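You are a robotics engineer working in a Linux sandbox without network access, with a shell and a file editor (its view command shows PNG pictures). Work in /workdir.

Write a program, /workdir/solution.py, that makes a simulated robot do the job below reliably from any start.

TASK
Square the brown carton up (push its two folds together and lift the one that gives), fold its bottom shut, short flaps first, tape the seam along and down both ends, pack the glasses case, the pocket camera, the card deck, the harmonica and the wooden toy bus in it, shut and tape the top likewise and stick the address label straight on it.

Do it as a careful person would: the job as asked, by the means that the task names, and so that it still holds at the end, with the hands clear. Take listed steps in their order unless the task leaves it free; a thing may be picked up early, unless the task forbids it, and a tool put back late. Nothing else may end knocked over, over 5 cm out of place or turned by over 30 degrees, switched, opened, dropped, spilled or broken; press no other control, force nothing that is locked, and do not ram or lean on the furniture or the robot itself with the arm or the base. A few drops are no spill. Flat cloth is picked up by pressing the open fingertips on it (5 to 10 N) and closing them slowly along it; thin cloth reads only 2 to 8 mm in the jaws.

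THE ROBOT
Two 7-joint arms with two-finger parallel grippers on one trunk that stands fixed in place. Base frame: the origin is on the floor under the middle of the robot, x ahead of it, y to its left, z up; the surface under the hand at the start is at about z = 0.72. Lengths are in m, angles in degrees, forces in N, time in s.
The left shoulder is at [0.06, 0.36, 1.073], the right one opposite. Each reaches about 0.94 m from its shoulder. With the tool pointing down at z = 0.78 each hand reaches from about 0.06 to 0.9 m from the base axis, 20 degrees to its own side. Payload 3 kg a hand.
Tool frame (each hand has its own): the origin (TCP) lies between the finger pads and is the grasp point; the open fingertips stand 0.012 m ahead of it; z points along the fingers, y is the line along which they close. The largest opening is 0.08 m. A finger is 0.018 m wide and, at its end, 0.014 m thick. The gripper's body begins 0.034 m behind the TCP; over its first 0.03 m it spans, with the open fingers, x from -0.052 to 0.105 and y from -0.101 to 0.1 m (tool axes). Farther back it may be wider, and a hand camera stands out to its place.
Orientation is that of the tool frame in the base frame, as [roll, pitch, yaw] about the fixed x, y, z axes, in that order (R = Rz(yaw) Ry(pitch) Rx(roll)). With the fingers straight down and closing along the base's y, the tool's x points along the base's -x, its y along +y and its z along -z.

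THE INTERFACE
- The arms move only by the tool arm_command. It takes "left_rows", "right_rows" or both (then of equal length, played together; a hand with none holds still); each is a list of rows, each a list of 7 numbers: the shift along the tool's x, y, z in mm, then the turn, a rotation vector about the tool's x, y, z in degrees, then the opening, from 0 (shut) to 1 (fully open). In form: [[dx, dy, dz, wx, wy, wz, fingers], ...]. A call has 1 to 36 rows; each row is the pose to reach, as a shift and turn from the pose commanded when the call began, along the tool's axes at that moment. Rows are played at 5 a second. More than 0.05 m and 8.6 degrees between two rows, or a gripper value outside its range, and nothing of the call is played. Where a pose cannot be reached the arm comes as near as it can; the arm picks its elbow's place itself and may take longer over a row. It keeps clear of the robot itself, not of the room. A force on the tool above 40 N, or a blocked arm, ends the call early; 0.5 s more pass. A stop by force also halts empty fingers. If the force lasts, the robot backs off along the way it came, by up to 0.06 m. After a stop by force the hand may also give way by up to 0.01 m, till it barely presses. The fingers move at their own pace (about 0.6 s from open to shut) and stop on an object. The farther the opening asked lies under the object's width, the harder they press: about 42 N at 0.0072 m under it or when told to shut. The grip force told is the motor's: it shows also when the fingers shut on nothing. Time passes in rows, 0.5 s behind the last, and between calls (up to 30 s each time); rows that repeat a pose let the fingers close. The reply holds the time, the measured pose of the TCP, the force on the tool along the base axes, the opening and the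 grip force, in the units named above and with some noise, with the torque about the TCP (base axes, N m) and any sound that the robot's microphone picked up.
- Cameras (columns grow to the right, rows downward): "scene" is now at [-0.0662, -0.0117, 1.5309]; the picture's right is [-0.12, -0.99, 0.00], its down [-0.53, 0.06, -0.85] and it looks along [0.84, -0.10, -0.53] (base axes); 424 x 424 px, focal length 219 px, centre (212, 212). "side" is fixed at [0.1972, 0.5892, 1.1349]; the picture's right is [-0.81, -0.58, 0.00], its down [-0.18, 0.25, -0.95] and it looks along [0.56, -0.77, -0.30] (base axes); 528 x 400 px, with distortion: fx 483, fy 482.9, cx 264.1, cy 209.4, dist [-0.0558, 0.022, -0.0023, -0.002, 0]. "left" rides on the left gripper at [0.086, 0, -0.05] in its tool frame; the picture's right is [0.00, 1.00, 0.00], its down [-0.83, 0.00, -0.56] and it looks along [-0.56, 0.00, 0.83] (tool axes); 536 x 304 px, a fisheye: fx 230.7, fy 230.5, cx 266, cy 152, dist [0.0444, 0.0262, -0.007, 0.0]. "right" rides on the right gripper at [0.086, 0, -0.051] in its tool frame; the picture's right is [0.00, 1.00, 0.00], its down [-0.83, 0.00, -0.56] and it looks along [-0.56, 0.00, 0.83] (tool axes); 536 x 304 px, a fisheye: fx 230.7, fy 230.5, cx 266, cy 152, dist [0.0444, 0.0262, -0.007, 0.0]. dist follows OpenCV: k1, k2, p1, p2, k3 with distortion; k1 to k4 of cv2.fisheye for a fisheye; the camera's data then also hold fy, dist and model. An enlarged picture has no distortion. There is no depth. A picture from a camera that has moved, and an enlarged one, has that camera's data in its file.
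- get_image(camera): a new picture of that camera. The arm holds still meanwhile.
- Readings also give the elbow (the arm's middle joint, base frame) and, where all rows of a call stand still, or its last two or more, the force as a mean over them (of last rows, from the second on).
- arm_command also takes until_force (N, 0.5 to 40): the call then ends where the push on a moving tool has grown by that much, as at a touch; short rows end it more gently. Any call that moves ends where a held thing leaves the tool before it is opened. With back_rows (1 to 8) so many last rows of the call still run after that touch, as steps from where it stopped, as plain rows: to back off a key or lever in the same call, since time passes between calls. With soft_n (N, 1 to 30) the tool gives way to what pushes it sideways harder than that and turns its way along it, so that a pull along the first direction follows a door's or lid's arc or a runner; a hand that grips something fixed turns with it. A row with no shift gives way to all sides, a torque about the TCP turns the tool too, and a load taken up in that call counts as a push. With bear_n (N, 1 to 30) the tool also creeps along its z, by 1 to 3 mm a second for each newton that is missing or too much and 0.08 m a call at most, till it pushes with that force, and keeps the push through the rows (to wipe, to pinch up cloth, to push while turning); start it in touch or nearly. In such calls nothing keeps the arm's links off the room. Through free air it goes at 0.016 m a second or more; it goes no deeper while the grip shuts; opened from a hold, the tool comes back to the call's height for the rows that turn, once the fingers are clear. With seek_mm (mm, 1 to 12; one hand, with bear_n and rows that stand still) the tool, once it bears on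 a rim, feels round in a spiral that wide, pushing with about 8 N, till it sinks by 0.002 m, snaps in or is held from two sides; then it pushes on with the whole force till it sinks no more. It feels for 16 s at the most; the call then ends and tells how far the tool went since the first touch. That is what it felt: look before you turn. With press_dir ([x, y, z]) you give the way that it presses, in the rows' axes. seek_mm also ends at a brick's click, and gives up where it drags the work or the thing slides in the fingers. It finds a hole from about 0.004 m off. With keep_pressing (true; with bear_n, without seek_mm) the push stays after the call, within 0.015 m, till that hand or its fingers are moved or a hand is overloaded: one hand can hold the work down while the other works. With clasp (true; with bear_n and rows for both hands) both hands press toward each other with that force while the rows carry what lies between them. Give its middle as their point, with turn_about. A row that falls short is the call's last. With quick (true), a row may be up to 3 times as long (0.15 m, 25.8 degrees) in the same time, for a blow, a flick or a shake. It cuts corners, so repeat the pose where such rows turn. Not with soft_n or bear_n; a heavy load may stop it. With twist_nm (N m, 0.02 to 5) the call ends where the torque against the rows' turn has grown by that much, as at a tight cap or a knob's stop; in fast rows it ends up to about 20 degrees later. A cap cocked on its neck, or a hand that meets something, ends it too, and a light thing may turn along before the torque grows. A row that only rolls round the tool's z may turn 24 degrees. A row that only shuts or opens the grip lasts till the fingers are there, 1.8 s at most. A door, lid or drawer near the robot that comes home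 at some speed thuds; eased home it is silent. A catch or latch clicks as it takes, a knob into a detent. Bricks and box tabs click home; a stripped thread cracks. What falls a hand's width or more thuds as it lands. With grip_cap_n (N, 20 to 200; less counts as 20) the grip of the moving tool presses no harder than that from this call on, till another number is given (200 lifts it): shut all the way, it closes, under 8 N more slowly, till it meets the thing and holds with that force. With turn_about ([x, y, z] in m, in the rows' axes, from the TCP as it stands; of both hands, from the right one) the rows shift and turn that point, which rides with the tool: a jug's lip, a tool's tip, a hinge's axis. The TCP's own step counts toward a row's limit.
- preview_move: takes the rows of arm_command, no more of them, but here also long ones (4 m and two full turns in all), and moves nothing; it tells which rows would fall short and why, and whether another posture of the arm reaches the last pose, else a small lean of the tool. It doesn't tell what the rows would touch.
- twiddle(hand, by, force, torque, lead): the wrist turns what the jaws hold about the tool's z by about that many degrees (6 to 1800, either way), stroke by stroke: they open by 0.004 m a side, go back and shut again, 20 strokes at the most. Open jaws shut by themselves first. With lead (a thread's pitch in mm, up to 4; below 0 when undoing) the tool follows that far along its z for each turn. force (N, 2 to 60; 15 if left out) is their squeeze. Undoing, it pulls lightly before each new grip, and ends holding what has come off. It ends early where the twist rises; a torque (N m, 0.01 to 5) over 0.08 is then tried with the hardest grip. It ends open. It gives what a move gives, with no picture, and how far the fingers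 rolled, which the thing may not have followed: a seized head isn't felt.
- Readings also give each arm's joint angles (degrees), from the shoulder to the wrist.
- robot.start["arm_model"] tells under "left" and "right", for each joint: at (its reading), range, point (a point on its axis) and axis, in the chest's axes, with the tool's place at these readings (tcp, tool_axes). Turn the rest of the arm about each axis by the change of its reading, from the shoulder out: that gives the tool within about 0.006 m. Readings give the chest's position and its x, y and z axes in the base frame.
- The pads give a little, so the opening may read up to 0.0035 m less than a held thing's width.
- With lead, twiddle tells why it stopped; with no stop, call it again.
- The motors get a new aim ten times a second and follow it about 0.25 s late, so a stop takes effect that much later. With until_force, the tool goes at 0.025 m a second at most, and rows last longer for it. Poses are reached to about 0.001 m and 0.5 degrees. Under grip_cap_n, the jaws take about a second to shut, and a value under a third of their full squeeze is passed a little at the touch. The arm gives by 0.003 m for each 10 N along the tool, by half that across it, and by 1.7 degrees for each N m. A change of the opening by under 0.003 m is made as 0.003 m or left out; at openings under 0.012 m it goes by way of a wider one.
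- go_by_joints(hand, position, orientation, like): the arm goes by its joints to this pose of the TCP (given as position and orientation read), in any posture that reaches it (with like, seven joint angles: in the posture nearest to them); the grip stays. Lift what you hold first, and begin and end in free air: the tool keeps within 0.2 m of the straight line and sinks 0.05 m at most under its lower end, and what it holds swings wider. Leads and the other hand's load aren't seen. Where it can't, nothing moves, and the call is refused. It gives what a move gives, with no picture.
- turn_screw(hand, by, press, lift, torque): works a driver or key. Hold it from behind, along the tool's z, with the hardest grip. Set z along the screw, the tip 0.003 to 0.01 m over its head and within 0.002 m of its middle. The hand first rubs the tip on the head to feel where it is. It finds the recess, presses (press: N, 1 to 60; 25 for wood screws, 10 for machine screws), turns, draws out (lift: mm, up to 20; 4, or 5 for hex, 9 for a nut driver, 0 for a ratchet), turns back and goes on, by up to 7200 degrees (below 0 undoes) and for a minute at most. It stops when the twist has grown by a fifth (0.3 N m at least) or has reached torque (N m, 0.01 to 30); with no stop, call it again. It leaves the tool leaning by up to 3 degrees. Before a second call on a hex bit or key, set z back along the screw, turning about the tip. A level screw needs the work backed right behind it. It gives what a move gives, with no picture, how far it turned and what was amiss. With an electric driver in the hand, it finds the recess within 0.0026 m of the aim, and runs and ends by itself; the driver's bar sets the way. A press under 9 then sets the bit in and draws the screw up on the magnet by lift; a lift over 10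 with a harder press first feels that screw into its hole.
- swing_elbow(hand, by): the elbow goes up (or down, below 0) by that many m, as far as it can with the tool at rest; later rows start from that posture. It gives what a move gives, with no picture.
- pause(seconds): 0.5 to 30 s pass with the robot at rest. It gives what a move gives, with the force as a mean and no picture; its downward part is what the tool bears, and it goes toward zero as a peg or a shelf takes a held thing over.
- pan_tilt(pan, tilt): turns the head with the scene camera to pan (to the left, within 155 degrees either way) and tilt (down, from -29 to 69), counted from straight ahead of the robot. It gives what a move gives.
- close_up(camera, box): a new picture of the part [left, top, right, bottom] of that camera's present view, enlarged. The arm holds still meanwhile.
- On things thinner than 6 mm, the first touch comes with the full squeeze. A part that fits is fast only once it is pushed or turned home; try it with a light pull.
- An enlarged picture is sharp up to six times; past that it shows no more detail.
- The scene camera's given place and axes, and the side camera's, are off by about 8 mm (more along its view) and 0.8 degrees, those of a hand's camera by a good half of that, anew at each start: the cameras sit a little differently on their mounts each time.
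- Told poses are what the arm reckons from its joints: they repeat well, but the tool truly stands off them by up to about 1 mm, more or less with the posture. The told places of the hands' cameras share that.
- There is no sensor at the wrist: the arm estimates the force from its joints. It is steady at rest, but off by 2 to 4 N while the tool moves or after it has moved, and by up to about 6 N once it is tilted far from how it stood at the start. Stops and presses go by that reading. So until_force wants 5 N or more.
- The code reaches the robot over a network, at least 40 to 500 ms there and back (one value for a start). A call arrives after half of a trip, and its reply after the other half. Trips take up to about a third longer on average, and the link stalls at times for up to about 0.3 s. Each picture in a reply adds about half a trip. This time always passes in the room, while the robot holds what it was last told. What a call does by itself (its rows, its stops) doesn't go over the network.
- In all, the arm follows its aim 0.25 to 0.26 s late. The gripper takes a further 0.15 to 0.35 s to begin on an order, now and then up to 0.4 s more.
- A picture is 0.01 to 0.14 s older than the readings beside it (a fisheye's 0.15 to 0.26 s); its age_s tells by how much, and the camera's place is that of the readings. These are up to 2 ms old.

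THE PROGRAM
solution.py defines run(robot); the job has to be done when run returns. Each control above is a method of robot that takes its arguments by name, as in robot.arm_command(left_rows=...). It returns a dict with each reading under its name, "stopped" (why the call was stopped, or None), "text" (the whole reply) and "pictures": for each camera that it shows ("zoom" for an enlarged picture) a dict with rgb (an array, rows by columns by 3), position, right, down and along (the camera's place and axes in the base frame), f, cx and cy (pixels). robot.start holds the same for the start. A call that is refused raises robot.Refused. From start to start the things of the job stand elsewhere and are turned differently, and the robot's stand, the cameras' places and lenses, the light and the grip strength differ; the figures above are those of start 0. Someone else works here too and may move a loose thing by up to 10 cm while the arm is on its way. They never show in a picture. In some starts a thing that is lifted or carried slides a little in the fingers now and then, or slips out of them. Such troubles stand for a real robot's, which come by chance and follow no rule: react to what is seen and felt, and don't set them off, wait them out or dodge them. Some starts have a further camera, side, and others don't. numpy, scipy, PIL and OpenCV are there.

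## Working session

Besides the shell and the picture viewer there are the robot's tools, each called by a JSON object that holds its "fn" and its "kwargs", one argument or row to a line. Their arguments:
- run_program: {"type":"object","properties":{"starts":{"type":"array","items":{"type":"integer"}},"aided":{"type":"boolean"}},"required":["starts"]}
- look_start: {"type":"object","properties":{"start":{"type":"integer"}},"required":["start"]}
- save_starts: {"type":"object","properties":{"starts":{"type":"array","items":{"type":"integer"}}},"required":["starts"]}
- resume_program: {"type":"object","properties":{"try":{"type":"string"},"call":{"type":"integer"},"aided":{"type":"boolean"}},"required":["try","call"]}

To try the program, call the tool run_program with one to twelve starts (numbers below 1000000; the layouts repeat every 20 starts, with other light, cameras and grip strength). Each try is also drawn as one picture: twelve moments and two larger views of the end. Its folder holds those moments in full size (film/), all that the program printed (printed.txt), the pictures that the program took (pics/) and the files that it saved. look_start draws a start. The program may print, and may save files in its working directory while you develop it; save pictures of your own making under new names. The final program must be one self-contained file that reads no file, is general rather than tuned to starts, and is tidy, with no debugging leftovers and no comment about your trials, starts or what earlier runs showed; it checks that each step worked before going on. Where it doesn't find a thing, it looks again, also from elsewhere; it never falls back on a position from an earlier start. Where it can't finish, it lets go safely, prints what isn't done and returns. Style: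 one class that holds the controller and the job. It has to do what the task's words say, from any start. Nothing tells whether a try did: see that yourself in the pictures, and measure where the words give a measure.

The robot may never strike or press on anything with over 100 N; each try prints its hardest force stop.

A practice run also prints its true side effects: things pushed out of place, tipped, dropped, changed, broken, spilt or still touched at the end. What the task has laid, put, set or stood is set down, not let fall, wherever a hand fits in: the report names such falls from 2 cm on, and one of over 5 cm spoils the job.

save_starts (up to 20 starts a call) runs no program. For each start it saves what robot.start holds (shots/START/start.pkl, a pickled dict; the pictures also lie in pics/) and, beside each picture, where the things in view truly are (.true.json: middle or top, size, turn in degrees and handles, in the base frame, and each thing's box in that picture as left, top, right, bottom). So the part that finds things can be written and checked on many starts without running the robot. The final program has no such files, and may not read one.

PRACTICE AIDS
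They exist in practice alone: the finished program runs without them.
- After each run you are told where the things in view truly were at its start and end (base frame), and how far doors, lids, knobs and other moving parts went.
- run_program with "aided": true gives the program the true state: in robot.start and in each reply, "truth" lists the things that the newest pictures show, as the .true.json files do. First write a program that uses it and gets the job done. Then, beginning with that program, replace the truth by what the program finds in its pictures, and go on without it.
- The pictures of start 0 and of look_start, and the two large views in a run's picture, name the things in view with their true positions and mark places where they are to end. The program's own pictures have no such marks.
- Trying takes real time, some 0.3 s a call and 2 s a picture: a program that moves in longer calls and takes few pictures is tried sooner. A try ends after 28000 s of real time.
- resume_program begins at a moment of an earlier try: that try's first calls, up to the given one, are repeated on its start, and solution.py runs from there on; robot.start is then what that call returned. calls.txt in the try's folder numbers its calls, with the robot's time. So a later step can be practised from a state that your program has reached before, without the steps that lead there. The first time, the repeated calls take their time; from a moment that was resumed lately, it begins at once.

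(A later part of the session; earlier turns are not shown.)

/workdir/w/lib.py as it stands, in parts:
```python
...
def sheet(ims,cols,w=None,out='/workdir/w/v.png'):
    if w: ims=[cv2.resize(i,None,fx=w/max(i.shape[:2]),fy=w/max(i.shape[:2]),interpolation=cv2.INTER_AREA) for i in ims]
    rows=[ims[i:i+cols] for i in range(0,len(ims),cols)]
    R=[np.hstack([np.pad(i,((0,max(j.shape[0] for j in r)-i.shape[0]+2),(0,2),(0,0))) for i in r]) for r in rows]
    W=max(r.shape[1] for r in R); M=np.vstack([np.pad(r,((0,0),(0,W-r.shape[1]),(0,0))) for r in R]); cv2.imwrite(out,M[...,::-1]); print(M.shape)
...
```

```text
start 209: the program ran to its end; ended at 1326 s after 643 calls; force stops 0; side effects: none; picture: runs/095_start209/film.png
truly, at the start (base frame, m): brown carton middle [0.701, -0.095, 0.731], turned -90.0 degrees; glasses case middle [0.866, 0.135, 0.746], turned -90.0 degrees; brown carton inside top [0.656, -0.095, 0.812], turned -90.0 degrees; pocket camera middle [0.766, 0.21, 0.743], turned -90.0 degrees; card deck middle [0.766, 0.089, 0.738], turned -90.0 degrees; harmonica middle [0.656, 0.135, 0.739], turned -90.0 degrees; wooden toy bus middle [0.69, -0.45, 0.746], turned -90.0 degrees; address label middle [0.82, -0.46, 0.804], turned -90.0 degrees; small soap dish middle [0.785, 0.43, 0.732], turned -90.0 degrees; top bedroom chest drawer middle [0.15, -0.771, 1.037], slid to 0.0 (shut 0.0, open 0.313); brown carton left bottom flap middle [0.613, -0.064, 0.737], turned to 0.0 degrees (shut 90.0, open 0.0); brown carton left wall middle [0.701, -0.065, 0.737], turned to 2.0 degrees (shut 90.0, open 0.0); second bedroom chest drawer middle [0.15, -0.771, 0.816], slid to 0.0 (shut 0.0, open 0.313); shampoo bottle middle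 [0.89, 0.435, 0.764], turned -90.0 degrees; round guest soap middle [0.775, 0.51, 0.73], turned -90.0 degrees; brown carton left top flap middle [0.788, -0.065, 0.737], turned to 0.0 degrees (shut 90.0, open 0.0)
truly, at the end (base frame, m): brown carton middle [0.656, -0.264, 0.781], turned 156.0 degrees; glasses case middle [0.692, -0.187, 0.749], turned 66.0 degrees; brown carton inside top [0.689, -0.189, 0.737], turned 156.0 degrees; pocket camera middle [0.618, -0.155, 0.75], turned -115.0 degrees; card deck middle [0.767, -0.219, 0.746], turned 65.0 degrees; harmonica middle [0.691, -0.189, 0.81], turned 67.0 degrees; wooden toy bus middle [0.692, -0.188, 0.783], turned 67.0 degrees; address label middle [0.677, -0.138, 0.834], turned -113.0 degrees; red tape gun middle [0.727, -0.587, 0.758], turned -1.0 degrees; top bedroom chest drawer middle [0.15, -0.771, 1.037], slid to 0.0 (shut 0.0, open 0.313)
truly, parts that move: top bedroom chest drawer slides from 0 (shut) to 313 (open) mm: 0 at the start, 0 to 0 on the way, 0 at the end; brown carton left bottom flap turns from 90 (shut) to 0 (open) degrees: 0 at the start, 0 to 145.1 on the way, 89.7 at the end; brown carton left wall turns from 90 (shut) to 0 (open) degrees: 2 at the start, 2 to 98.7 on the way, 91.6 at the end; second bedroom chest drawer slides from 0 (shut) to 313 (open) mm: 0 at the start, 0 to 0 on the way, 0 at the end; brown carton left top flap turns from 90 (shut) to 0 (open) degrees: 0 at the start, 0 to 144.5 on the way, 89.9 at the end; brown carton right wall turns from 90 (shut) to 0 (open) degrees: 2 at the start, 2 to 133.4 on the way, 91.6 at the end; brown carton right bottom flap turns from 90 (shut) to 0 (open) degrees: -0 at the start, -0 to 145.1 on the way, 89.7 at the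 end; brown carton back wall turns from 90 (shut) to 0 (open) degrees: 178 at the start, 46.6 to 178 on the way, 88.4 at the end
Trying again: stopped in row 5 (right hand): the held thing left the tool; the commanded pose is now the measured one
Trying again: stopped in row 4 (right hand): the held thing left the tool; the commanded pose is now the measured one
The label lies 0.4 degrees off the carton's length.
The carton is packed, taped and labelled.

start 210: the program ran to its end; ended at 1415 s after 601 calls; force stops 0; side effects: none; picture: runs/095_start210/film.png
truly, at the start (base frame, m): brown carton middle [0.7, -0.102, 0.731], turned -90.0 degrees; glasses case middle [0.867, 0.126, 0.746], turned -90.0 degrees; brown carton inside top [0.655, -0.102, 0.812], turned -90.0 degrees; pocket camera middle [0.767, 0.202, 0.743], turned -90.0 degrees; card deck middle [0.766, 0.081, 0.738], turned -90.0 degrees; harmonica middle [0.657, 0.128, 0.739], turned -90.0 degrees; wooden toy bus middle [0.687, -0.457, 0.746], turned -90.0 degrees; address label middle [0.817, -0.468, 0.804], turned -90.0 degrees; brown carton back bottom flap middle [0.607, -0.262, 0.74], turned to 0.0 degrees (shut 90.0, open 0.0); brown carton back wall middle [0.699, -0.262, 0.74], turned to 178.0 degrees (shut 90.0, open 0.0); brown carton back top flap middle [0.79, -0.263, 0.74], turned to 0.0 degrees (shut 90.0, open 0.0); green work board middle [0.729, -0.203, 0.724], turned -90.0 degrees; brown carton front bottom flap middle [0.608, -0.102, 0.731], turned to 0.0 degrees (shut 90.0, open 0.0); brown carton left bottom flap middle [0.613, -0.072, 0.737], turned to 0.0 degrees (shut 90.0, open 0.0); brown carton left wall middle [0.7, -0.072, 0.737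], turned to 2.0 degrees (shut 90.0, open 0.0); brown carton front top flap middle [0.791, -0.103, 0.731], turned to 0.0 degrees (shut 90.0, open 0.0)
truly, at the end (base frame, m): brown carton middle [0.656, -0.264, 0.781], turned 157.0 degrees; glasses case middle [0.692, -0.188, 0.749], turned 67.0 degrees; brown carton inside top [0.688, -0.188, 0.737], turned 157.0 degrees; pocket camera middle [0.618, -0.154, 0.75], turned -116.0 degrees; card deck middle [0.766, -0.219, 0.746], turned -115.0 degrees; harmonica middle [0.69, -0.19, 0.81], turned 66.0 degrees; wooden toy bus middle [0.691, -0.189, 0.783], turned 68.0 degrees; address label middle [0.676, -0.137, 0.834], turned -112.0 degrees; red tape gun middle [0.724, -0.598, 0.758], turned -1.0 degrees; top bedroom chest drawer middle [0.15, -0.771, 1.037], slid to 0.0 (shut 0.0, open 0.313)
truly, parts that move: brown carton back bottom flap turns from 90 (shut) to 0 (open) degrees: 0 at the start, 0 to 90.3 on the way, 90 at the end; brown carton back wall turns from 90 (shut) to 0 (open) degrees: 178 at the start, 46.1 to 178 on the way, 88.5 at the end; brown carton back top flap turns from 90 (shut) to 0 (open) degrees: 0 at the start, -70.7 to 90.3 on the way, 90.2 at the end; brown carton front bottom flap turns from 90 (shut) to 0 (open) degrees: 0 at the start, -2.7 to 90.3 on the way, 90 at the end; brown carton left bottom flap turns from 90 (shut) to 0 (open) degrees: 0 at the start, 0 to 144.9 on the way, 89.7 at the end; brown carton left wall turns from 90 (shut) to 0 (open) degrees: 2 at the start, 2 to 98.4 on the way, 91.5 at the end; brown carton front top flap turns from 90 (shut) to 0 (open) degrees: 0 at the start, -70.9 to 90.3 on the way, 90.1 at the end; top bedroom chest drawer slides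 from 0 (shut) to 313 (open) mm: 0 at the start, 0 to 0 on the way, 0 at the end
Trying again: no proper hold on the card deck
Trying again: stopped in row 5 (right hand): the held thing left the tool; the commanded pose is now the measured one
The label lies 0.7 degrees off the carton's length.
The carton is packed, taped and labelled.

start 213: the program ran to its end; ended at 1200 s after 543 calls; force stops 0; side effects: none; picture: runs/095_start213/film.png
truly, at the start (base frame, m): brown carton middle [0.703, -0.15, 0.731], turned -90.0 degrees; glasses case middle [0.867, 0.081, 0.746], turned -90.0 degrees; brown carton inside top [0.659, -0.15, 0.812], turned -90.0 degrees; pocket camera middle [0.767, 0.156, 0.743], turned -90.0 degrees; card deck middle [0.768, 0.035, 0.738], turned -90.0 degrees; harmonica middle [0.657, 0.08, 0.739], turned -90.0 degrees; wooden toy bus middle [0.695, -0.505, 0.746], turned -90.0 degrees; address label middle [0.825, -0.514, 0.804], turned -90.0 degrees; brown carton back bottom flap middle [0.613, -0.31, 0.74], turned to 0.0 degrees (shut 90.0, open 0.0); brown carton back wall middle [0.704, -0.31, 0.74], turned to 178.0 degrees (shut 90.0, open 0.0); green work board middle [0.734, -0.25, 0.724], turned -90.0 degrees; brown carton back top flap middle [0.795, -0.309, 0.74], turned to 0.0 degrees (shut 90.0, open 0.0); red tape gun middle [0.729, -0.644, 0.758], turned 0.0 degrees; brown carton front bottom flap middle [0.612, -0.15, 0.731], turned to 0.0 degrees (shut 90.0, open 0.0); cotton pad jar middle [0.785, 0.59, 0.751], turned -90.0 degrees; label feeder middle [0.851, -0.514, 0.766], turned -90.0 degrees
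truly, at the end (base frame, m): brown carton middle [0.659, -0.265, 0.781], turned 157.0 degrees; glasses case middle [0.694, -0.187, 0.749], turned 67.0 degrees; brown carton inside top [0.69, -0.19, 0.737], turned 157.0 degrees; pocket camera middle [0.62, -0.154, 0.75], turned 65.0 degrees; card deck middle [0.767, -0.222, 0.746], turned -114.0 degrees; harmonica middle [0.693, -0.189, 0.81], turned 67.0 degrees; wooden toy bus middle [0.693, -0.19, 0.783], turned 68.0 degrees; address label middle [0.677, -0.139, 0.834], turned -113.0 degrees; red tape gun middle [0.734, -0.641, 0.758], turned -1.0 degrees; top bedroom chest drawer middle [0.15, -0.771, 1.037], slid to 0.0 (shut 0.0, open 0.313)
truly, parts that move: brown carton back bottom flap turns from 90 (shut) to 0 (open) degrees: 0 at the start, 0 to 90.3 on the way, 90 at the end; brown carton back wall turns from 90 (shut) to 0 (open) degrees: 178 at the start, 45.8 to 178 on the way, 88.9 at the end; brown carton back top flap turns from 90 (shut) to 0 (open) degrees: 0 at the start, -70.7 to 90.3 on the way, 90.2 at the end; brown carton front bottom flap turns from 90 (shut) to 0 (open) degrees: 0 at the start, -2.7 to 90.3 on the way, 90 at the end; top bedroom chest drawer slides from 0 (shut) to 313 (open) mm: 0 at the start, 0 to 0 on the way, 0 at the end; brown carton left wall turns from 90 (shut) to 0 (open) degrees: 2 at the start, 2 to 98.6 on the way, 91.1 at the end; brown carton left bottom flap turns from 90 (shut) to 0 (open) degrees: 0 at the start, 0 to 145.2 on the way, 89.7 at the end; brown carton left top flap turns from 90 (shut) to 0 (open) degrees: 0 at the start, 0 to 143.9 on the way, 89.9 at the end
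The label lies 0.5 degrees off the carton's length.
The carton is packed, taped and labelled.

start 216: the program ran to its end; ended at 1245 s after 597 calls; force stops 0; side effects: none; picture: runs/095_start216/film.png
truly, at the start (base frame, m): brown carton middle [0.71, -0.105, 0.731], turned -91.0 degrees; glasses case middle [0.88, 0.121, 0.746], turned -91.0 degrees; brown carton inside top [0.665, -0.104, 0.812], turned -91.0 degrees; pocket camera middle [0.781, 0.198, 0.743], turned -91.0 degrees; card deck middle [0.779, 0.077, 0.738], turned -91.0 degrees; harmonica middle [0.67, 0.126, 0.739], turned -91.0 degrees; wooden toy bus middle [0.692, -0.46, 0.746], turned -91.0 degrees; address label middle [0.821, -0.473, 0.804], turned -91.0 degrees; brown carton back bottom flap middle [0.615, -0.263, 0.74], turned to 0.0 degrees (shut 90.0, open 0.0); brown carton back wall middle [0.706, -0.265, 0.74], turned to 178.0 degrees (shut 90.0, open 0.0); brown carton front bottom flap middle [0.618, -0.103, 0.731], turned to 0.0 degrees (shut 90.0, open 0.0); green work board middle [0.737, -0.206, 0.724], turned -91.0 degrees; brown carton left bottom flap middle [0.623, -0.073, 0.737], turned to 0.0 degrees (shut 90.0, open 0.0); brown carton back top flap middle [0.797, -0.267, 0.74], turned to 0.0 degrees (shut 90.0, open 0.0); brown carton left wall middle [0.71, -0.075, 0.737], turned to 2.0 degrees (shut 90.0, open 0.0); brown carton front top flap middle [0.801, -0.107, 0.731], turned to 0.0 degrees (shut 90.0, open 0.0)
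truly, at the end (base frame, m): brown carton middle [0.657, -0.267, 0.781], turned 157.0 degrees; glasses case middle [0.69, -0.19, 0.749], turned 67.0 degrees; brown carton inside top [0.689, -0.192, 0.737], turned 157.0 degrees; pocket camera middle [0.617, -0.155, 0.75], turned 65.0 degrees; card deck middle [0.766, -0.221, 0.746], turned 66.0 degrees; harmonica middle [0.69, -0.19, 0.81], turned 66.0 degrees; wooden toy bus middle [0.691, -0.19, 0.783], turned 67.0 degrees; address label middle [0.675, -0.14, 0.834], turned -113.0 degrees; red tape gun middle [0.724, -0.6, 0.758], turned -2.0 degrees; top bedroom chest drawer middle [0.15, -0.771, 1.037], slid to 0.0 (shut 0.0, open 0.313)
truly, parts that move: brown carton back bottom flap turns from 90 (shut) to 0 (open) degrees: 0 at the start, 0 to 90.3 on the way, 90 at the end; brown carton back wall turns from 90 (shut) to 0 (open) degrees: 178 at the start, 45.8 to 178 on the way, 89.3 at the end; brown carton front bottom flap turns from 90 (shut) to 0 (open) degrees: 0 at the start, -2.6 to 90.3 on the way, 90 at the end; brown carton left bottom flap turns from 90 (shut) to 0 (open) degrees: 0 at the start, 0 to 144.1 on the way, 89.7 at the end; brown carton back top flap turns from 90 (shut) to 0 (open) degrees: 0 at the start, -70.2 to 90.3 on the way, 90.2 at the end; brown carton left wall turns from 90 (shut) to 0 (open) degrees: 2 at the start, 2 to 98.9 on the way, 90.7 at the end; brown carton front top flap turns from 90 (shut) to 0 (open) degrees: 0 at the start, -69.9 to 90.3 on the way, 90.1 at the end; top bedroom chest drawer slides from 0 (shut) to 313 (open) mm: 0 at the start, 0 to 0 on the way, 0 at the end
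Trying again: stopped in row 5 (right hand): the held thing left the tool; the commanded pose is now the measured one
The label lies 0.2 degrees off the carton's length.
The carton is packed, taped and labelled.

start 218: the program ran to its end; ended at 1538 s after 699 calls; force stops 0; side effects: none; picture: runs/095_start218/film.png
truly, at the start (base frame, m): brown carton middle [0.711, -0.101, 0.731], turned -91.0 degrees; glasses case middle [0.879, 0.127, 0.746], turned -91.0 degrees; brown carton inside top [0.666, -0.1, 0.812], turned -91.0 degrees; pocket camera middle [0.78, 0.203, 0.743], turned -91.0 degrees; card deck middle [0.778, 0.082, 0.738], turned -91.0 degrees; harmonica middle [0.669, 0.13, 0.739], turned -91.0 degrees; wooden toy bus middle [0.696, -0.456, 0.746], turned -91.0 degrees; address label middle [0.826, -0.467, 0.804], turned -91.0 degrees; brown carton back bottom flap middle [0.618, -0.26, 0.74], turned to 0.0 degrees (shut 90.0, open 0.0); brown carton right bottom flap middle [0.621, -0.29, 0.734], turned to -0.0 degrees (shut 90.0, open 0.0); brown carton back wall middle [0.709, -0.261, 0.74], turned to 178.0 degrees (shut 90.0, open 0.0); brown carton right wall middle [0.708, -0.291, 0.734], turned to 2.0 degrees (shut 90.0, open 0.0); brown carton front bottom flap middle [0.62, -0.1, 0.731], turned to 0.0 degrees (shut 90.0, open 0.0); green work board middle [0.74, -0.201, 0.724], turned -91.0 degrees; small soap dish middle [0.785, 0.43, 0.732], turned -90.0 degrees; brown carton left bottom flap middle [0.624, -0.07, 0.737], turned to 0.0 degrees (shut 90.0, open 0.0)
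truly, at the end (base frame, m): brown carton middle [0.658, -0.267, 0.781], turned 159.0 degrees; glasses case middle [0.691, -0.193, 0.749], turned 69.0 degrees; brown carton inside top [0.688, -0.191, 0.737], turned 159.0 degrees; pocket camera middle [0.616, -0.155, 0.75], turned 66.0 degrees; card deck middle [0.766, -0.219, 0.746], turned -112.0 degrees; harmonica middle [0.692, -0.194, 0.81], turned 73.0 degrees; wooden toy bus middle [0.69, -0.192, 0.783], turned 69.0 degrees; address label middle [0.673, -0.142, 0.834], turned -111.0 degrees; red tape gun middle [0.731, -0.597, 0.758], turned -2.0 degrees; top bedroom chest drawer middle [0.15, -0.771, 1.037], slid to 0.0 (shut 0.0, open 0.313)
truly, parts that move: brown carton back bottom flap turns from 90 (shut) to 0 (open) degrees: 0 at the start, 0 to 90.3 on the way, 90 at the end; brown carton right bottom flap turns from 90 (shut) to 0 (open) degrees: -0 at the start, -0 to 144.9 on the way, 89.7 at the end; brown carton back wall turns from 90 (shut) to 0 (open) degrees: 178 at the start, 46.2 to 178 on the way, 89.2 at the end; brown carton right wall turns from 90 (shut) to 0 (open) degrees: 2 at the start, 2 to 133.8 on the way, 90.8 at the end; brown carton front bottom flap turns from 90 (shut) to 0 (open) degrees: 0 at the start, -2.7 to 90.3 on the way, 90 at the end; brown carton left bottom flap turns from 90 (shut) to 0 (open) degrees: 0 at the start, 0 to 144.7 on the way, 89.7 at the end; brown carton back top flap turns from 90 (shut) to 0 (open) degrees: 0 at the start, -69.8 to 90.3 on the way, 90.2 at the end; top bedroom chest drawer slides from 0 (shut) to 313 (open) mm: 0 at the start, 0 to 0 on the way, 0 at the end
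Trying again: stopped in row 5 (right hand): the held thing left the tool; the commanded pose is now the measured one
Trying again: stopped in row 5 (right hand): the held thing left the tool; the commanded pose is now the measured one
Trying again: stopped in row 5 (right hand): the held thing left the tool; the commanded pose is now the measured one
The label lies 0.5 degrees off the carton's length.
The carton is packed, taped and labelled.
```

```bash
cd /workdir
sed -n '/def far_viewpoint/,/def take_gun/p;/def see_tape/,/def surroundings/p' w/src/d_job.py; cat w/t8.py; python - <<'EOF'
import glob,os
fs=sorted(glob.glob('/workdir/runs/095_start200/pics/*.png'),key=lambda f:int(os.path.basename(f).split('_')[0])); print(' '.join(os.path.basename(f)[:-4] for f in fs))
EOF
```

```text
    def far_viewpoint(self):
        along, across = self.face(0)
        return self.crease() + along * 0.13 - across * 0.1 + UP * 0.1, rz(self.carton[2] + 160) @ DOWN, 1.0

    def see_held_carton(self):
        """Look at the carton with the right hand from two places while the left holds it."""
        if self.force("left")[2] > 5:
            views = []
            for pose in (moved(self.viewpoint("right"), [-0.02, -0.02, -0.05]), self.far_viewpoint()):
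                self.move(right=pose)
                self.wait()
                views.append(self.look("right"))
            if self.judge_carton(views + [self.look("scene", at(self.carton, self.floor + 0.1), 0.56)]):
                return
            self.back_off()
        self.see_carton()

    # Tape.

    def tape_seam(self):
        def strip():
            if self.force("left")[2] < 5:
                self.press_long_flaps()
                self.see_held_carton()
            self.take_gun()
            self.draw_tape()
            self.set_down(*self.load)

        def return_gun():
            self.take_gun()
            self.set_down(*self.load)

        self.taped, self.gun_home = False, None
        self.until(lambda: self.taped, strip, self.see_tape, tries=4)
        self.until(lambda: np.linalg.norm(self.place_of("tape gun")[:2] - self.gun_home[0][:2]) < 0.02
                   and cos(self.places["tape gun"][2] - self.gun_home[0][2]) > cos(10), return_gun)

    def take_gun(self):
    def see_tape(self):
        """Look whether the flaps stay shut, and whether the strip runs along the seam and down both ends."""
        self.move(self.parked("left"), self.raised("right", self.floor + 0.3))
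        self.move(right=self.far_viewpoint())
        self.wait()
        ends = {1: self.look("right"), -1: self.look("scene", self.crease(0.03), 0.32)}
        above = self.see_carton()[0]
        along, across = self.face(0)
        top = self.crease(CREASE_LONG + CARD / 2)
        marks = [stripe(above, top + along * offset, along, across) for offset in np.linspace(-0.09, 0.09, 5)]
        marks += [stripe(view, top + along * end * (HALF_LONG + CARD) - UP * 0.03, UP, across)
                  for end, view in ends.items()]
        self.taped = self.carton[[4, 6]].min() > 80 and min(marks) > 0.12

    # The goods.

    def surroundings(self, name):
exec(open('/workdir/w/lib.py').read())
ims=[]
for f in sys.argv[1:]:
    D=load(f); c=D['carton']; top=at(c,D['floor']+MIDDLE[D['form']]+CREASE_LONG+CARD/2); a,b=heading(c[2]),heading(c[2]+90)
    for w,s in zip(D['views'],(1,-1)):
        d,y=np.mgrid[-.01:.11:.001,-.09:.09:.001]
        P=top+a*s*(HALF_LONG+CARD)+b*y[...,None]-UP*d[...,None]
        im=lookup(w['rgb'],project(w,P)); m=np.median(im[30:],(0,1)); 
        sm=cv2.GaussianBlur(im,(0,0),2); sat=(sm[...,0]-sm[...,2])/(sm[...,0]+sm[...,2]+1)
        ims.append(np.clip(im/m.max()*140,0,255).astype(np.uint8)); ims.append(np.repeat(np.clip((sat-np.median(sat[30:]))*600+100,0,255).astype(np.uint8)[...,None],3,2))
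        print(D['file'],s,m,np.round((sat[:,75:105].mean(1)-np.r_['1',sat[:,35:58],sat[:,122:145]].mean(1))[15::10],2))
sheet([cv2.resize(i,None,fx=1.6,fy=1.6) for i in ims],4)
000_scene 000_left 000_right 000_side 006_scene 007_zoom 010_left 011_right 016_left 017_right 021_left 022_right 026_left 027_right 032_left 033_right 034_zoom 057_left 058_right 059_zoom 077_left 078_right 079_zoom 091_left 092_right 093_zoom 107_left 108_right 109_zoom 120_right 123_right 124_zoom 127_right 131_right 185_right 186_zoom 189_left 190_right 191_zoom 209_left 210_right 211_zoom 219_left 220_right 221_zoom 234_left 235_right 236_zoom 241_left 244_left 258_right 261_right 280_right 285_left 286_right 287_zoom 291_left 294_left 308_right 311_right 330_right 336_left 337_right 338_zoom 342_left 345_left 359_right 362_right 376_right 380_left 381_right 382_zoom 386_right 389_right 403_right 407_left 408_right 409_zoom 414_right 417_right 430_right 435_left 436_right 437_zoom 447_left 448_right 449_zoom 462_left 463_right 464_zoom 474_right 477_right 478_zoom 481_right 484_right 533_right 534_zoom 537_left 538_right 539_zoom 543_right 546_right 558_left 559_zoom 588_left 589_right 590_zoom
```

View /workdir/runs/095_start218/film.png

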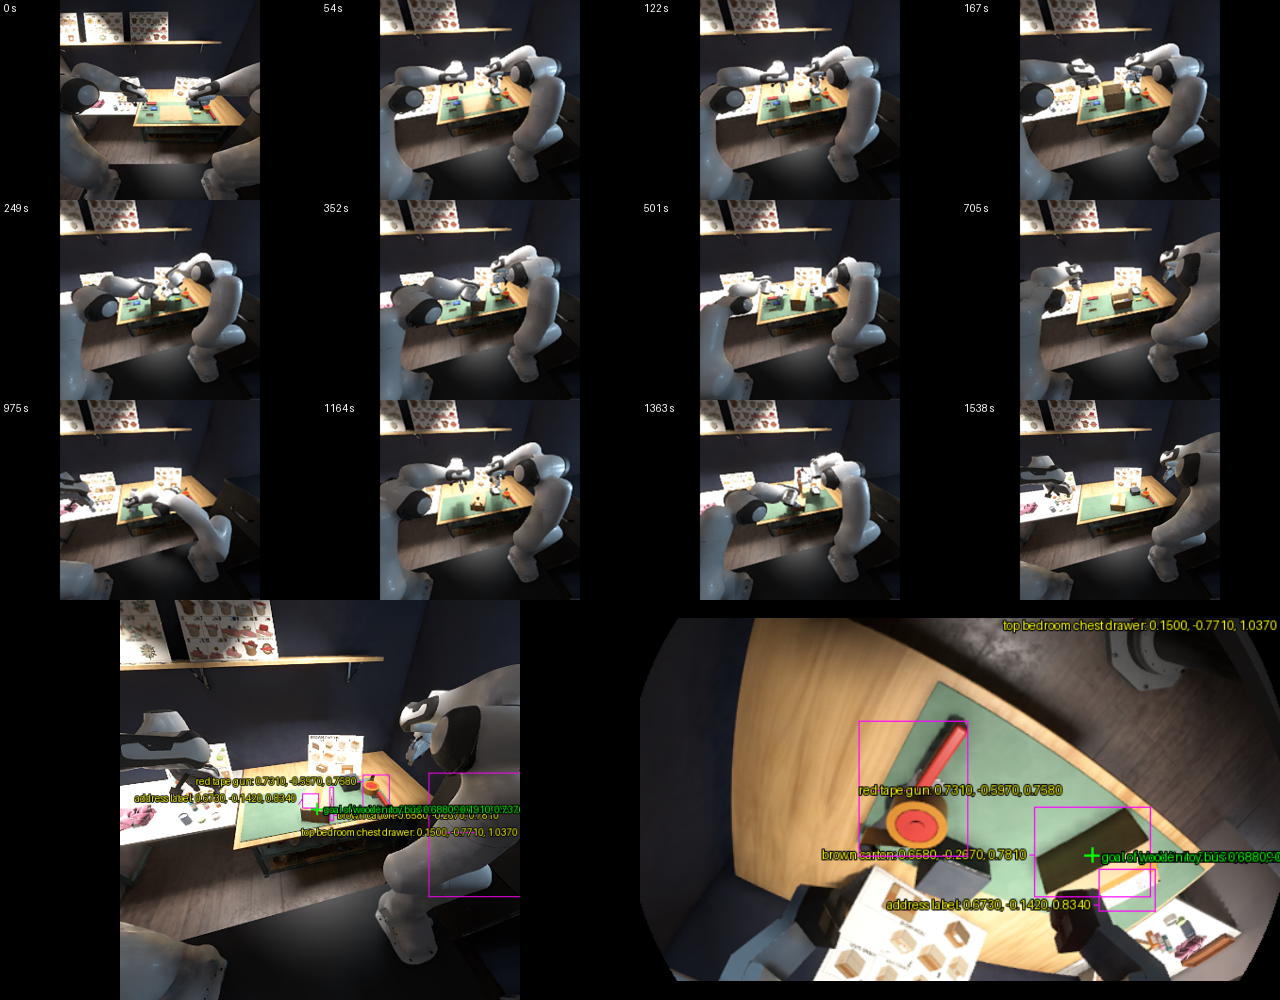

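```bash
cd /workdir; cmp solution.py w/final_095.py && echo same; ls runs | grep 095; cat w/lib.py | head -60; for s in 116 200 218; do echo == $s; ls runs/095_start$s/pics | grep png | tr '\n' ' ' | fold -w 220; echo; done
```

```text
same
095_start116
095_start200
095_start201
095_start202
095_start204
095_start206
095_start208
095_start209
095_start210
095_start213
095_start216
095_start218
import pickle,glob,sys,time,warnings
warnings.filterwarnings('ignore')
for _f in sorted(glob.glob('/workdir/w/src/[a-d]_*.py')): exec(compile(open(_f).read(),_f,'exec'))
np.set_printoptions(precision=4,suppress=True,linewidth=180)
def things(t):
    t=t or []; t=t['things'] if isinstance(t,dict) else t
    return {x['name']:x for x in t}
def draw(view,solids,others=(),s=2,crop=None,g=0.8,polarity=1,plain=0.3):
    im=cv2.resize((255*(view['rgb']/255)**g).astype(np.uint8),None,fx=s,fy=s,interpolation=cv2.INTER_CUBIC)
    L=outline(view,solids,others)
    if len(L['points']):
        px=(project(view,L['points'])+0.5)*s-0.5
        for p in px: cv2.circle(im,tuple(int(x) for x in np.round(p)),1,(0,255,255),-1)
        if crop:
            lo=np.maximum(px.min(0)-crop,0).astype(int); hi=(px.max(0)+crop).astype(int); im=im[lo[1]:hi[1],lo[0]:hi[0]]
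    return im
def sheet(ims,cols,w=None,out='/workdir/w/v.png'):
    if w: ims=[cv2.resize(i,None,fx=w/max(i.shape[:2]),fy=w/max(i.shape[:2]),interpolation=cv2.INTER_AREA) for i in ims]
    rows=[ims[i:i+cols] for i in range(0,len(ims),cols)]
    R=[np.hstack([np.pad(i,((0,max(j.shape[0] for j in r)-i.shape[0]+2),(0,2),(0,0))) for i in r]) for r in rows]
    W=max(r.shape[1] for r in R); M=np.vstack([np.pad(r,((0,0),(0,W-r.shape[1]),(0,0))) for r in R]); cv2.imwrite(out,M[...,::-1]); print(M.shape)
def ortho(view,c,reach,z,cell=0.0005,tick=0.01,g=0.8):
    grid,P=plan_of([view],c,reach,z,lambda v:[v['green']],cell); im=lookup(view['rgb'],project(view,grid)); im=np.ascontiguousarray((255*(im/255)**g).astype(np.uint8)[::-1,::-1])
    H,W=im.shape[:2]; x1,y1=grid[-1,-1,:2]
    for x in np.arange(-40,41)*tick:
        for y in np.arange(-60,61)*tick:
            r,k=int(round((x1-c[0]-x)/cell)),int(round((y1-c[1]-y)/cell))
            if 0<=r<H and 0<=k<W:
                im[r,k]=(0,255,255)
                if round(x/tick)%5==0 and round(y/tick)%5==0: cv2.circle(im,(k,r),2,(255,0,255),-1)
    return im
def load(f,gains=None,cast=None):
    D=pickle.load(open(f,'rb'))
    for v in D['views']:
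        if cast is not None: v['rgb']=np.clip(v['rgb']*np.array(cast),0,255).astype(np.uint8)
        if gains is not None and v['camera'] not in gains: gains[v['camera']]=colour_gain(v)
        m=make_view(v['camera'],dict(rgb=v['rgb'],position=v['eye'],right=v['axes'][:,0],down=v['axes'][:,1],along=v['axes'][:,2],f=1,cx=0,cy=0),gains[v['camera']] if gains is not None else np.ones(3)); v['green'],v['rgb']=m['green'],m['rgb']
    D['T']={}
    for v in D['views']: D['T'].update(v['truth'])
    D['file']=f.split('runs/')[-1]
    return D
def log(*a): pass
exec('NAMES ='+open('/workdir/w/dev.py').read().split('NAMES =')[1].split('\n')[0])
exec('def true_place'+open('/workdir/w/dev.py').read().split('def true_place')[1].split('class Dev')[0])
== 116
000_left.png 000_right.png 000_scene.png 000_side.png 006_scene.png 007_zoom.png 010_left.png 012_right.png 016_left.png 017_right.png 021_left.png 022_right.png 026_left.png 027_right.png 032_left.png 033_right.png 034_
zoom.png 056_left.png 057_right.png 058_zoom.png 076_left.png 077_right.png 078_zoom.png 090_left.png 091_right.png 092_zoom.png 107_left.png 108_right.png 109_zoom.png 120_right.png 123_right.png 124_zoom.png 127_right.
png 131_right.png 183_right.png 184_zoom.png 187_left.png 188_right.png 189_zoom.png 206_left.png 207_right.png 208_zoom.png 217_left.png 218_right.png 219_zoom.png 232_left.png 233_right.png 234_zoom.png 239_left.png 24
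2_left.png 256_right.png 259_right.png 275_left.png 276_right.png 277_zoom.png 281_left.png 282_right.png 285_left.png 286_right.png 290_left.png 291_right.png 294_left.png 295_right.png 300_right.png 303_right.png 321_l
eft.png 322_right.png 323_zoom.png 327_left.png 328_right.png 331_left.png 332_right.png 335_left.png 336_right.png 339_left.png 340_right.png 345_right.png 348_right.png 366_right.png 371_left.png 372_right.png 373_zoom
.png 377_left.png 380_left.png 394_right.png 397_right.png 416_right.png 421_left.png 422_right.png 423_zoom.png 427_left.png 431_left.png 444_right.png 447_right.png 461_right.png 465_left.png 466_right.png 467_zoom.png
 471_right.png 474_right.png 488_right.png 492_left.png 493_right.png 494_zoom.png 498_right.png 501_right.png 515_right.png 519_left.png 520_right.png 521_zoom.png 531_left.png 532_right.png 533_zoom.png 546_left.png 54
7_right.png 548_zoom.png 558_right.png 561_right.png 562_zoom.png 565_right.png 568_right.png 619_right.png 620_zoom.png 624_left.png 625_right.png 626_zoom.png 630_right.png 633_right.png 644_left.png 645_zoom.png 676_l
eft.png 677_right.png 678_zoom.png 
== 200
000_left.png 000_right.png 000_scene.png 000_side.png 006_scene.png 007_zoom.png 010_left.png 011_right.png 016_left.png 017_right.png 021_left.png 022_right.png 026_left.png 027_right.png 032_left.png 033_right.png 034_
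zoom.png 057_left.png 058_right.png 059_zoom.png 077_left.png 078_right.png 079_zoom.png 091_left.png 092_right.png 093_zoom.png 107_left.png 108_right.png 109_zoom.png 120_right.png 123_right.png 124_zoom.png 127_right.
png 131_right.png 185_right.png 186_zoom.png 189_left.png 190_right.png 191_zoom.png 209_left.png 210_right.png 211_zoom.png 219_left.png 220_right.png 221_zoom.png 234_left.png 235_right.png 236_zoom.png 241_left.png 24
4_left.png 258_right.png 261_right.png 280_right.png 285_left.png 286_right.png 287_zoom.png 291_left.png 294_left.png 308_right.png 311_right.png 330_right.png 336_left.png 337_right.png 338_zoom.png 342_left.png 345_le
ft.png 359_right.png 362_right.png 376_right.png 380_left.png 381_right.png 382_zoom.png 386_right.png 389_right.png 403_right.png 407_left.png 408_right.png 409_zoom.png 414_right.png 417_right.png 430_right.png 435_lef
t.png 436_right.png 437_zoom.png 447_left.png 448_right.png 449_zoom.png 462_left.png 463_right.png 464_zoom.png 474_right.png 477_right.png 478_zoom.png 481_right.png 484_right.png 533_right.png 534_zoom.png 537_left.pn
g 538_right.png 539_zoom.png 543_right.png 546_right.png 558_left.png 559_zoom.png 588_left.png 589_right.png 590_zoom.png 
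== 218
000_left.png 000_right.png 000_scene.png 000_side.png 006_scene.png 007_zoom.png 010_left.png 011_right.png 015_left.png 016_right.png 020_left.png 021_right.png 025_left.png 026_right.png 031_left.png 032_right.png 033_
zoom.png 056_left.png 057_right.png 058_zoom.png 076_left.png 077_right.png 078_zoom.png 090_left.png 091_right.png 092_zoom.png 107_left.png 108_right.png 109_zoom.png 119_right.png 122_right.png 123_zoom.png 127_right.
png 130_right.png 148_right.png 149_zoom.png 152_left.png 154_right.png 155_zoom.png 165_right.png 168_right.png 169_zoom.png 174_right.png 177_right.png 180_right.png 183_right.png 187_right.png 190_right.png 237_right.
png 238_zoom.png 241_left.png 242_right.png 243_zoom.png 260_left.png 261_right.png 262_zoom.png 269_left.png 270_right.png 271_zoom.png 284_left.png 285_right.png 286_zoom.png 291_left.png 294_left.png 308_right.png 311
_right.png 330_right.png 335_left.png 336_right.png 337_zoom.png 342_left.png 345_left.png 358_right.png 362_right.png 380_right.png 386_left.png 387_right.png 388_zoom.png 392_left.png 395_left.png 409_right.png 412_rig
ht.png 426_right.png 430_left.png 431_right.png 432_zoom.png 436_right.png 439_right.png 453_right.png 457_left.png 458_right.png 459_zoom.png 463_right.png 466_right.png 480_right.png 484_left.png 485_right.png 486_zoom
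.png 496_left.png 497_right.png 498_zoom.png 511_left.png 512_right.png 513_zoom.png 523_right.png 526_right.png 527_zoom.png 530_right.png 533_right.png 549_right.png 550_zoom.png 555_left.png 556_right.png 557_zoom.png
 566_right.png 569_right.png 570_zoom.png 574_right.png 577_right.png 580_right.png 583_right.png 586_right.png 590_right.png 606_right.png 607_zoom.png 611_left.png 612_right.png 613_zoom.png 623_right.png 626_right.png
 627_zoom.png 631_right.png 634_right.png 637_right.png 640_right.png 643_right.png 646_right.png 691_right.png 692_zoom.png 697_left.png 698_right.png 699_zoom.png 703_right.png 706_right.png 717_left.png 718_zoom.png 7
49_left.png 750_right.png 751_zoom.png 
```

```bash
cd /workdir; grep -n "def see_tape" -A60 solution.py; tail -25 runs/095_start200/printed.txt
```

```text
1473:    def see_tape(self):
1474-        """Look whether the flaps stay shut, and whether the strip runs along the seam and down both ends."""
1475-        self.move(self.parked("left"), self.raised("right", self.floor + 0.3))
1476-        self.move(right=self.far_viewpoint())
1477-        self.wait()
1478-        ends = {1: self.look("right"), -1: self.look("scene", self.crease(0.03), 0.32)}
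1479-        above = self.see_carton()[0]
1480-        along, across = self.face(0)
1481-        top = self.crease(CREASE_LONG + CARD / 2)
1482-        marks = [stripe(above, top + along * offset, along, across) for offset in np.linspace(-0.09, 0.09, 5)]
1483-        marks += [stripe(view, top + along * end * (HALF_LONG + CARD) - UP * 0.03, UP, across)
1484-                  for end, view in ends.items()]
1485-        self.taped = self.carton[[4, 6]].min() > 80 and min(marks) > 0.12
1486-
1487-    # The goods.
1488-
1489-    def surroundings(self, name):
1490-        return planes_of(self.carton_solids() + self.obstacles(name))
1491-
1492-    def plan_grasp(self, hand, name, place, to_pack=False, margin=0.0):
1493-        """The most upright and central grasp that is in reach and clear of everything, or None.
1494-
1495-        A thing that is to be packed with this grasp has to be held in its middle, at the packing tilt.
1496-        """
1497-        good, others, target = GOODS[name], self.surroundings(name), sum(thing_bodies(name, place, self.floor), [])
1498-        opening = min(1.0, (good["size"][1] + 0.03) / 0.08)
1499-        points, corners, own = np.vstack(hand_points(opening)), edge_points(target), planes_of(target)
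1500-        leans, options = {0, 4, -4, 8, -8, good["lean"], -good["lean"]}, []
1501-        choices = ([15], [0], [0]) if to_pack else ([15, 0, 30, 38, 45, 52, -20], range(-24, 25, 6), [0, 0.1, 0.2, 0.3])
1502-        for flip, lean, tilt, skew, offset in product((0, 180), leans, *choices):
1503-            direction = wrap(place[2], 90 * SIDE[hand]) + flip
1504-            turn = grasp_turn(direction + skew, tilt, lean)
1505-            height = max(good["grasp"], 0.003 - (points @ turn[2]).min())
1506-            position = at(place, self.floor + height) + heading(direction) * offset * good["size"][0]
1507-            options.append((abs(lean) + abs(tilt - 15) / 4 + abs(skew) / 2 + flip / 60 + 50 * offset,
1508-                            (position, turn, opening)))
1509-        best, least, inner = None, np.inf, planes_of(hand_solids(opening))
1510-        for cost, pose in sorted(options, key=lambda option: option[0]):
1511-            if cost < least:
1512-                cost += strain_of(hand, *pose[:2])
1513-            if cost < least:
1514-                room = min(clearance((corners - pose[0]) @ pose[1], inner).min(), finger_room(pose, own))
1515-                cost += 2500 * max(0.006 - room, 0) + crowding(hand, pose, others, margin) if room > 0 else np.inf
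1516-                cost += 30 * sum(np.linalg.norm(pose[0] - p) < 0.012 and np.allclose(pose[1], turn, atol=0.1)
1517-                                 for p, turn, _ in self.stopped_grasps)
1518-            if cost < least:
1519-                best, least = pose, cost
1520-        return best
1521-
1522-    def ways_out(self, name, place, others):
1523-        """The shifts that give a thing more room on the board, the best first."""
1524-        points, options = edge_points(obstacle(name, place, self.floor)), []
1525-        start = clearance(points, others)
1526-        for angle, distance in product(range(0, 360, 15), (0.025, 0.045, 0.065)):
1527-            shift = heading(place[2] + angle) * distance
1528-            rooms = np.array([clearance(points + shift * part, others) for part in np.linspace(0.2, 1, 5)])
1529-            spread = np.abs((points + shift - at(self.board, 0)) @ rz(self.board[2]))[:, :2].max(0)
1530-            gain = np.mean(np.minimum(rooms[-1], 0.07) - np.minimum(start, 0.07)) - 0.15 * shift[0]
1531-            if gain > 0.003 and rooms.min() > min(start.min(), 0.004) - 0.001 and np.all(spread < self.board[3:] / 2):
1532-                options.append((gain, shift))
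1533-        return [shift for _, shift in sorted(options, key=lambda option: -option[0])]
The label lies 0.8 degrees off the carton's length.
The carton is packed, taped and labelled.
```

```bash
cd /workdir; cat > w/t40.py <<'E'
exec(open('w/lib.py').read())
import os,re
from PIL import Image
starts=[116,200,201,202,204,206,208,209,210,213,216,218]
for part in range(3):
    ims=[]
    for s in starts[part*4:part*4+4]:
        d=f'runs/095_start{s}/pics/'
        F=sorted(f for f in os.listdir(d) if f.endswith('.png'))
        K=[f[4:-4] for f in F]; N=[int(f[:3]) for f in F]
        idx=[i for i in range(len(K)-4) if K[i:i+5]==['right','zoom','left','right','zoom'] and N[i+1]==N[i]+1 and N[i+2]-N[i+1]<8 and N[i]>110]
        print(s,[F[i] for i in idx])
        last=idx[-1]
        first=[i for i in idx if N[i]<N[last]-250]
        # the last look at the bottom before the carton is turned over
        b=[i for i in first if N[i]<330][-1]
        row=[F[b],F[b+1],F[b+2],F[last],F[last+1],F[-3]]
        for f in row:
            im=np.array(Image.open(d+f).convert('RGB')).astype(float)
            if 'zoom' not in f: im=im[:,116:420]
            im=255*(np.clip(im/np.percentile(im,99),0,1))**0.7
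            im=cv2.resize(im.astype(np.uint8),(320,320),interpolation=cv2.INTER_AREA)
            cv2.putText(im,f'{s} {f[:-4]}',(3,14),0,0.5,(255,255,0),1)
            ims.append(im)
    sheet(ims,6,out=f'/workdir/w/v{part}.png')
E
python w/t40.py
```

```text
116 ['183_right.png', '619_right.png']
200 ['185_right.png', '533_right.png']
201 ['185_right.png', '515_right.png']
202 ['151_right.png', '242_right.png', '266_right.png', '609_right.png']
(1288, 1932, 3)
204 ['183_right.png', '528_right.png']
206 ['185_right.png', '517_right.png']
208 ['179_right.png', '504_right.png']
209 ['183_right.png', '632_right.png']
(1288, 1932, 3)
210 ['180_right.png', '595_right.png']
213 ['181_right.png', '532_right.png']
216 ['182_right.png', '497_right.png', '586_right.png']
218 ['148_right.png', '237_right.png', '261_right.png', '549_right.png', '606_right.png', '691_right.png']
(1288, 1932, 3)
```

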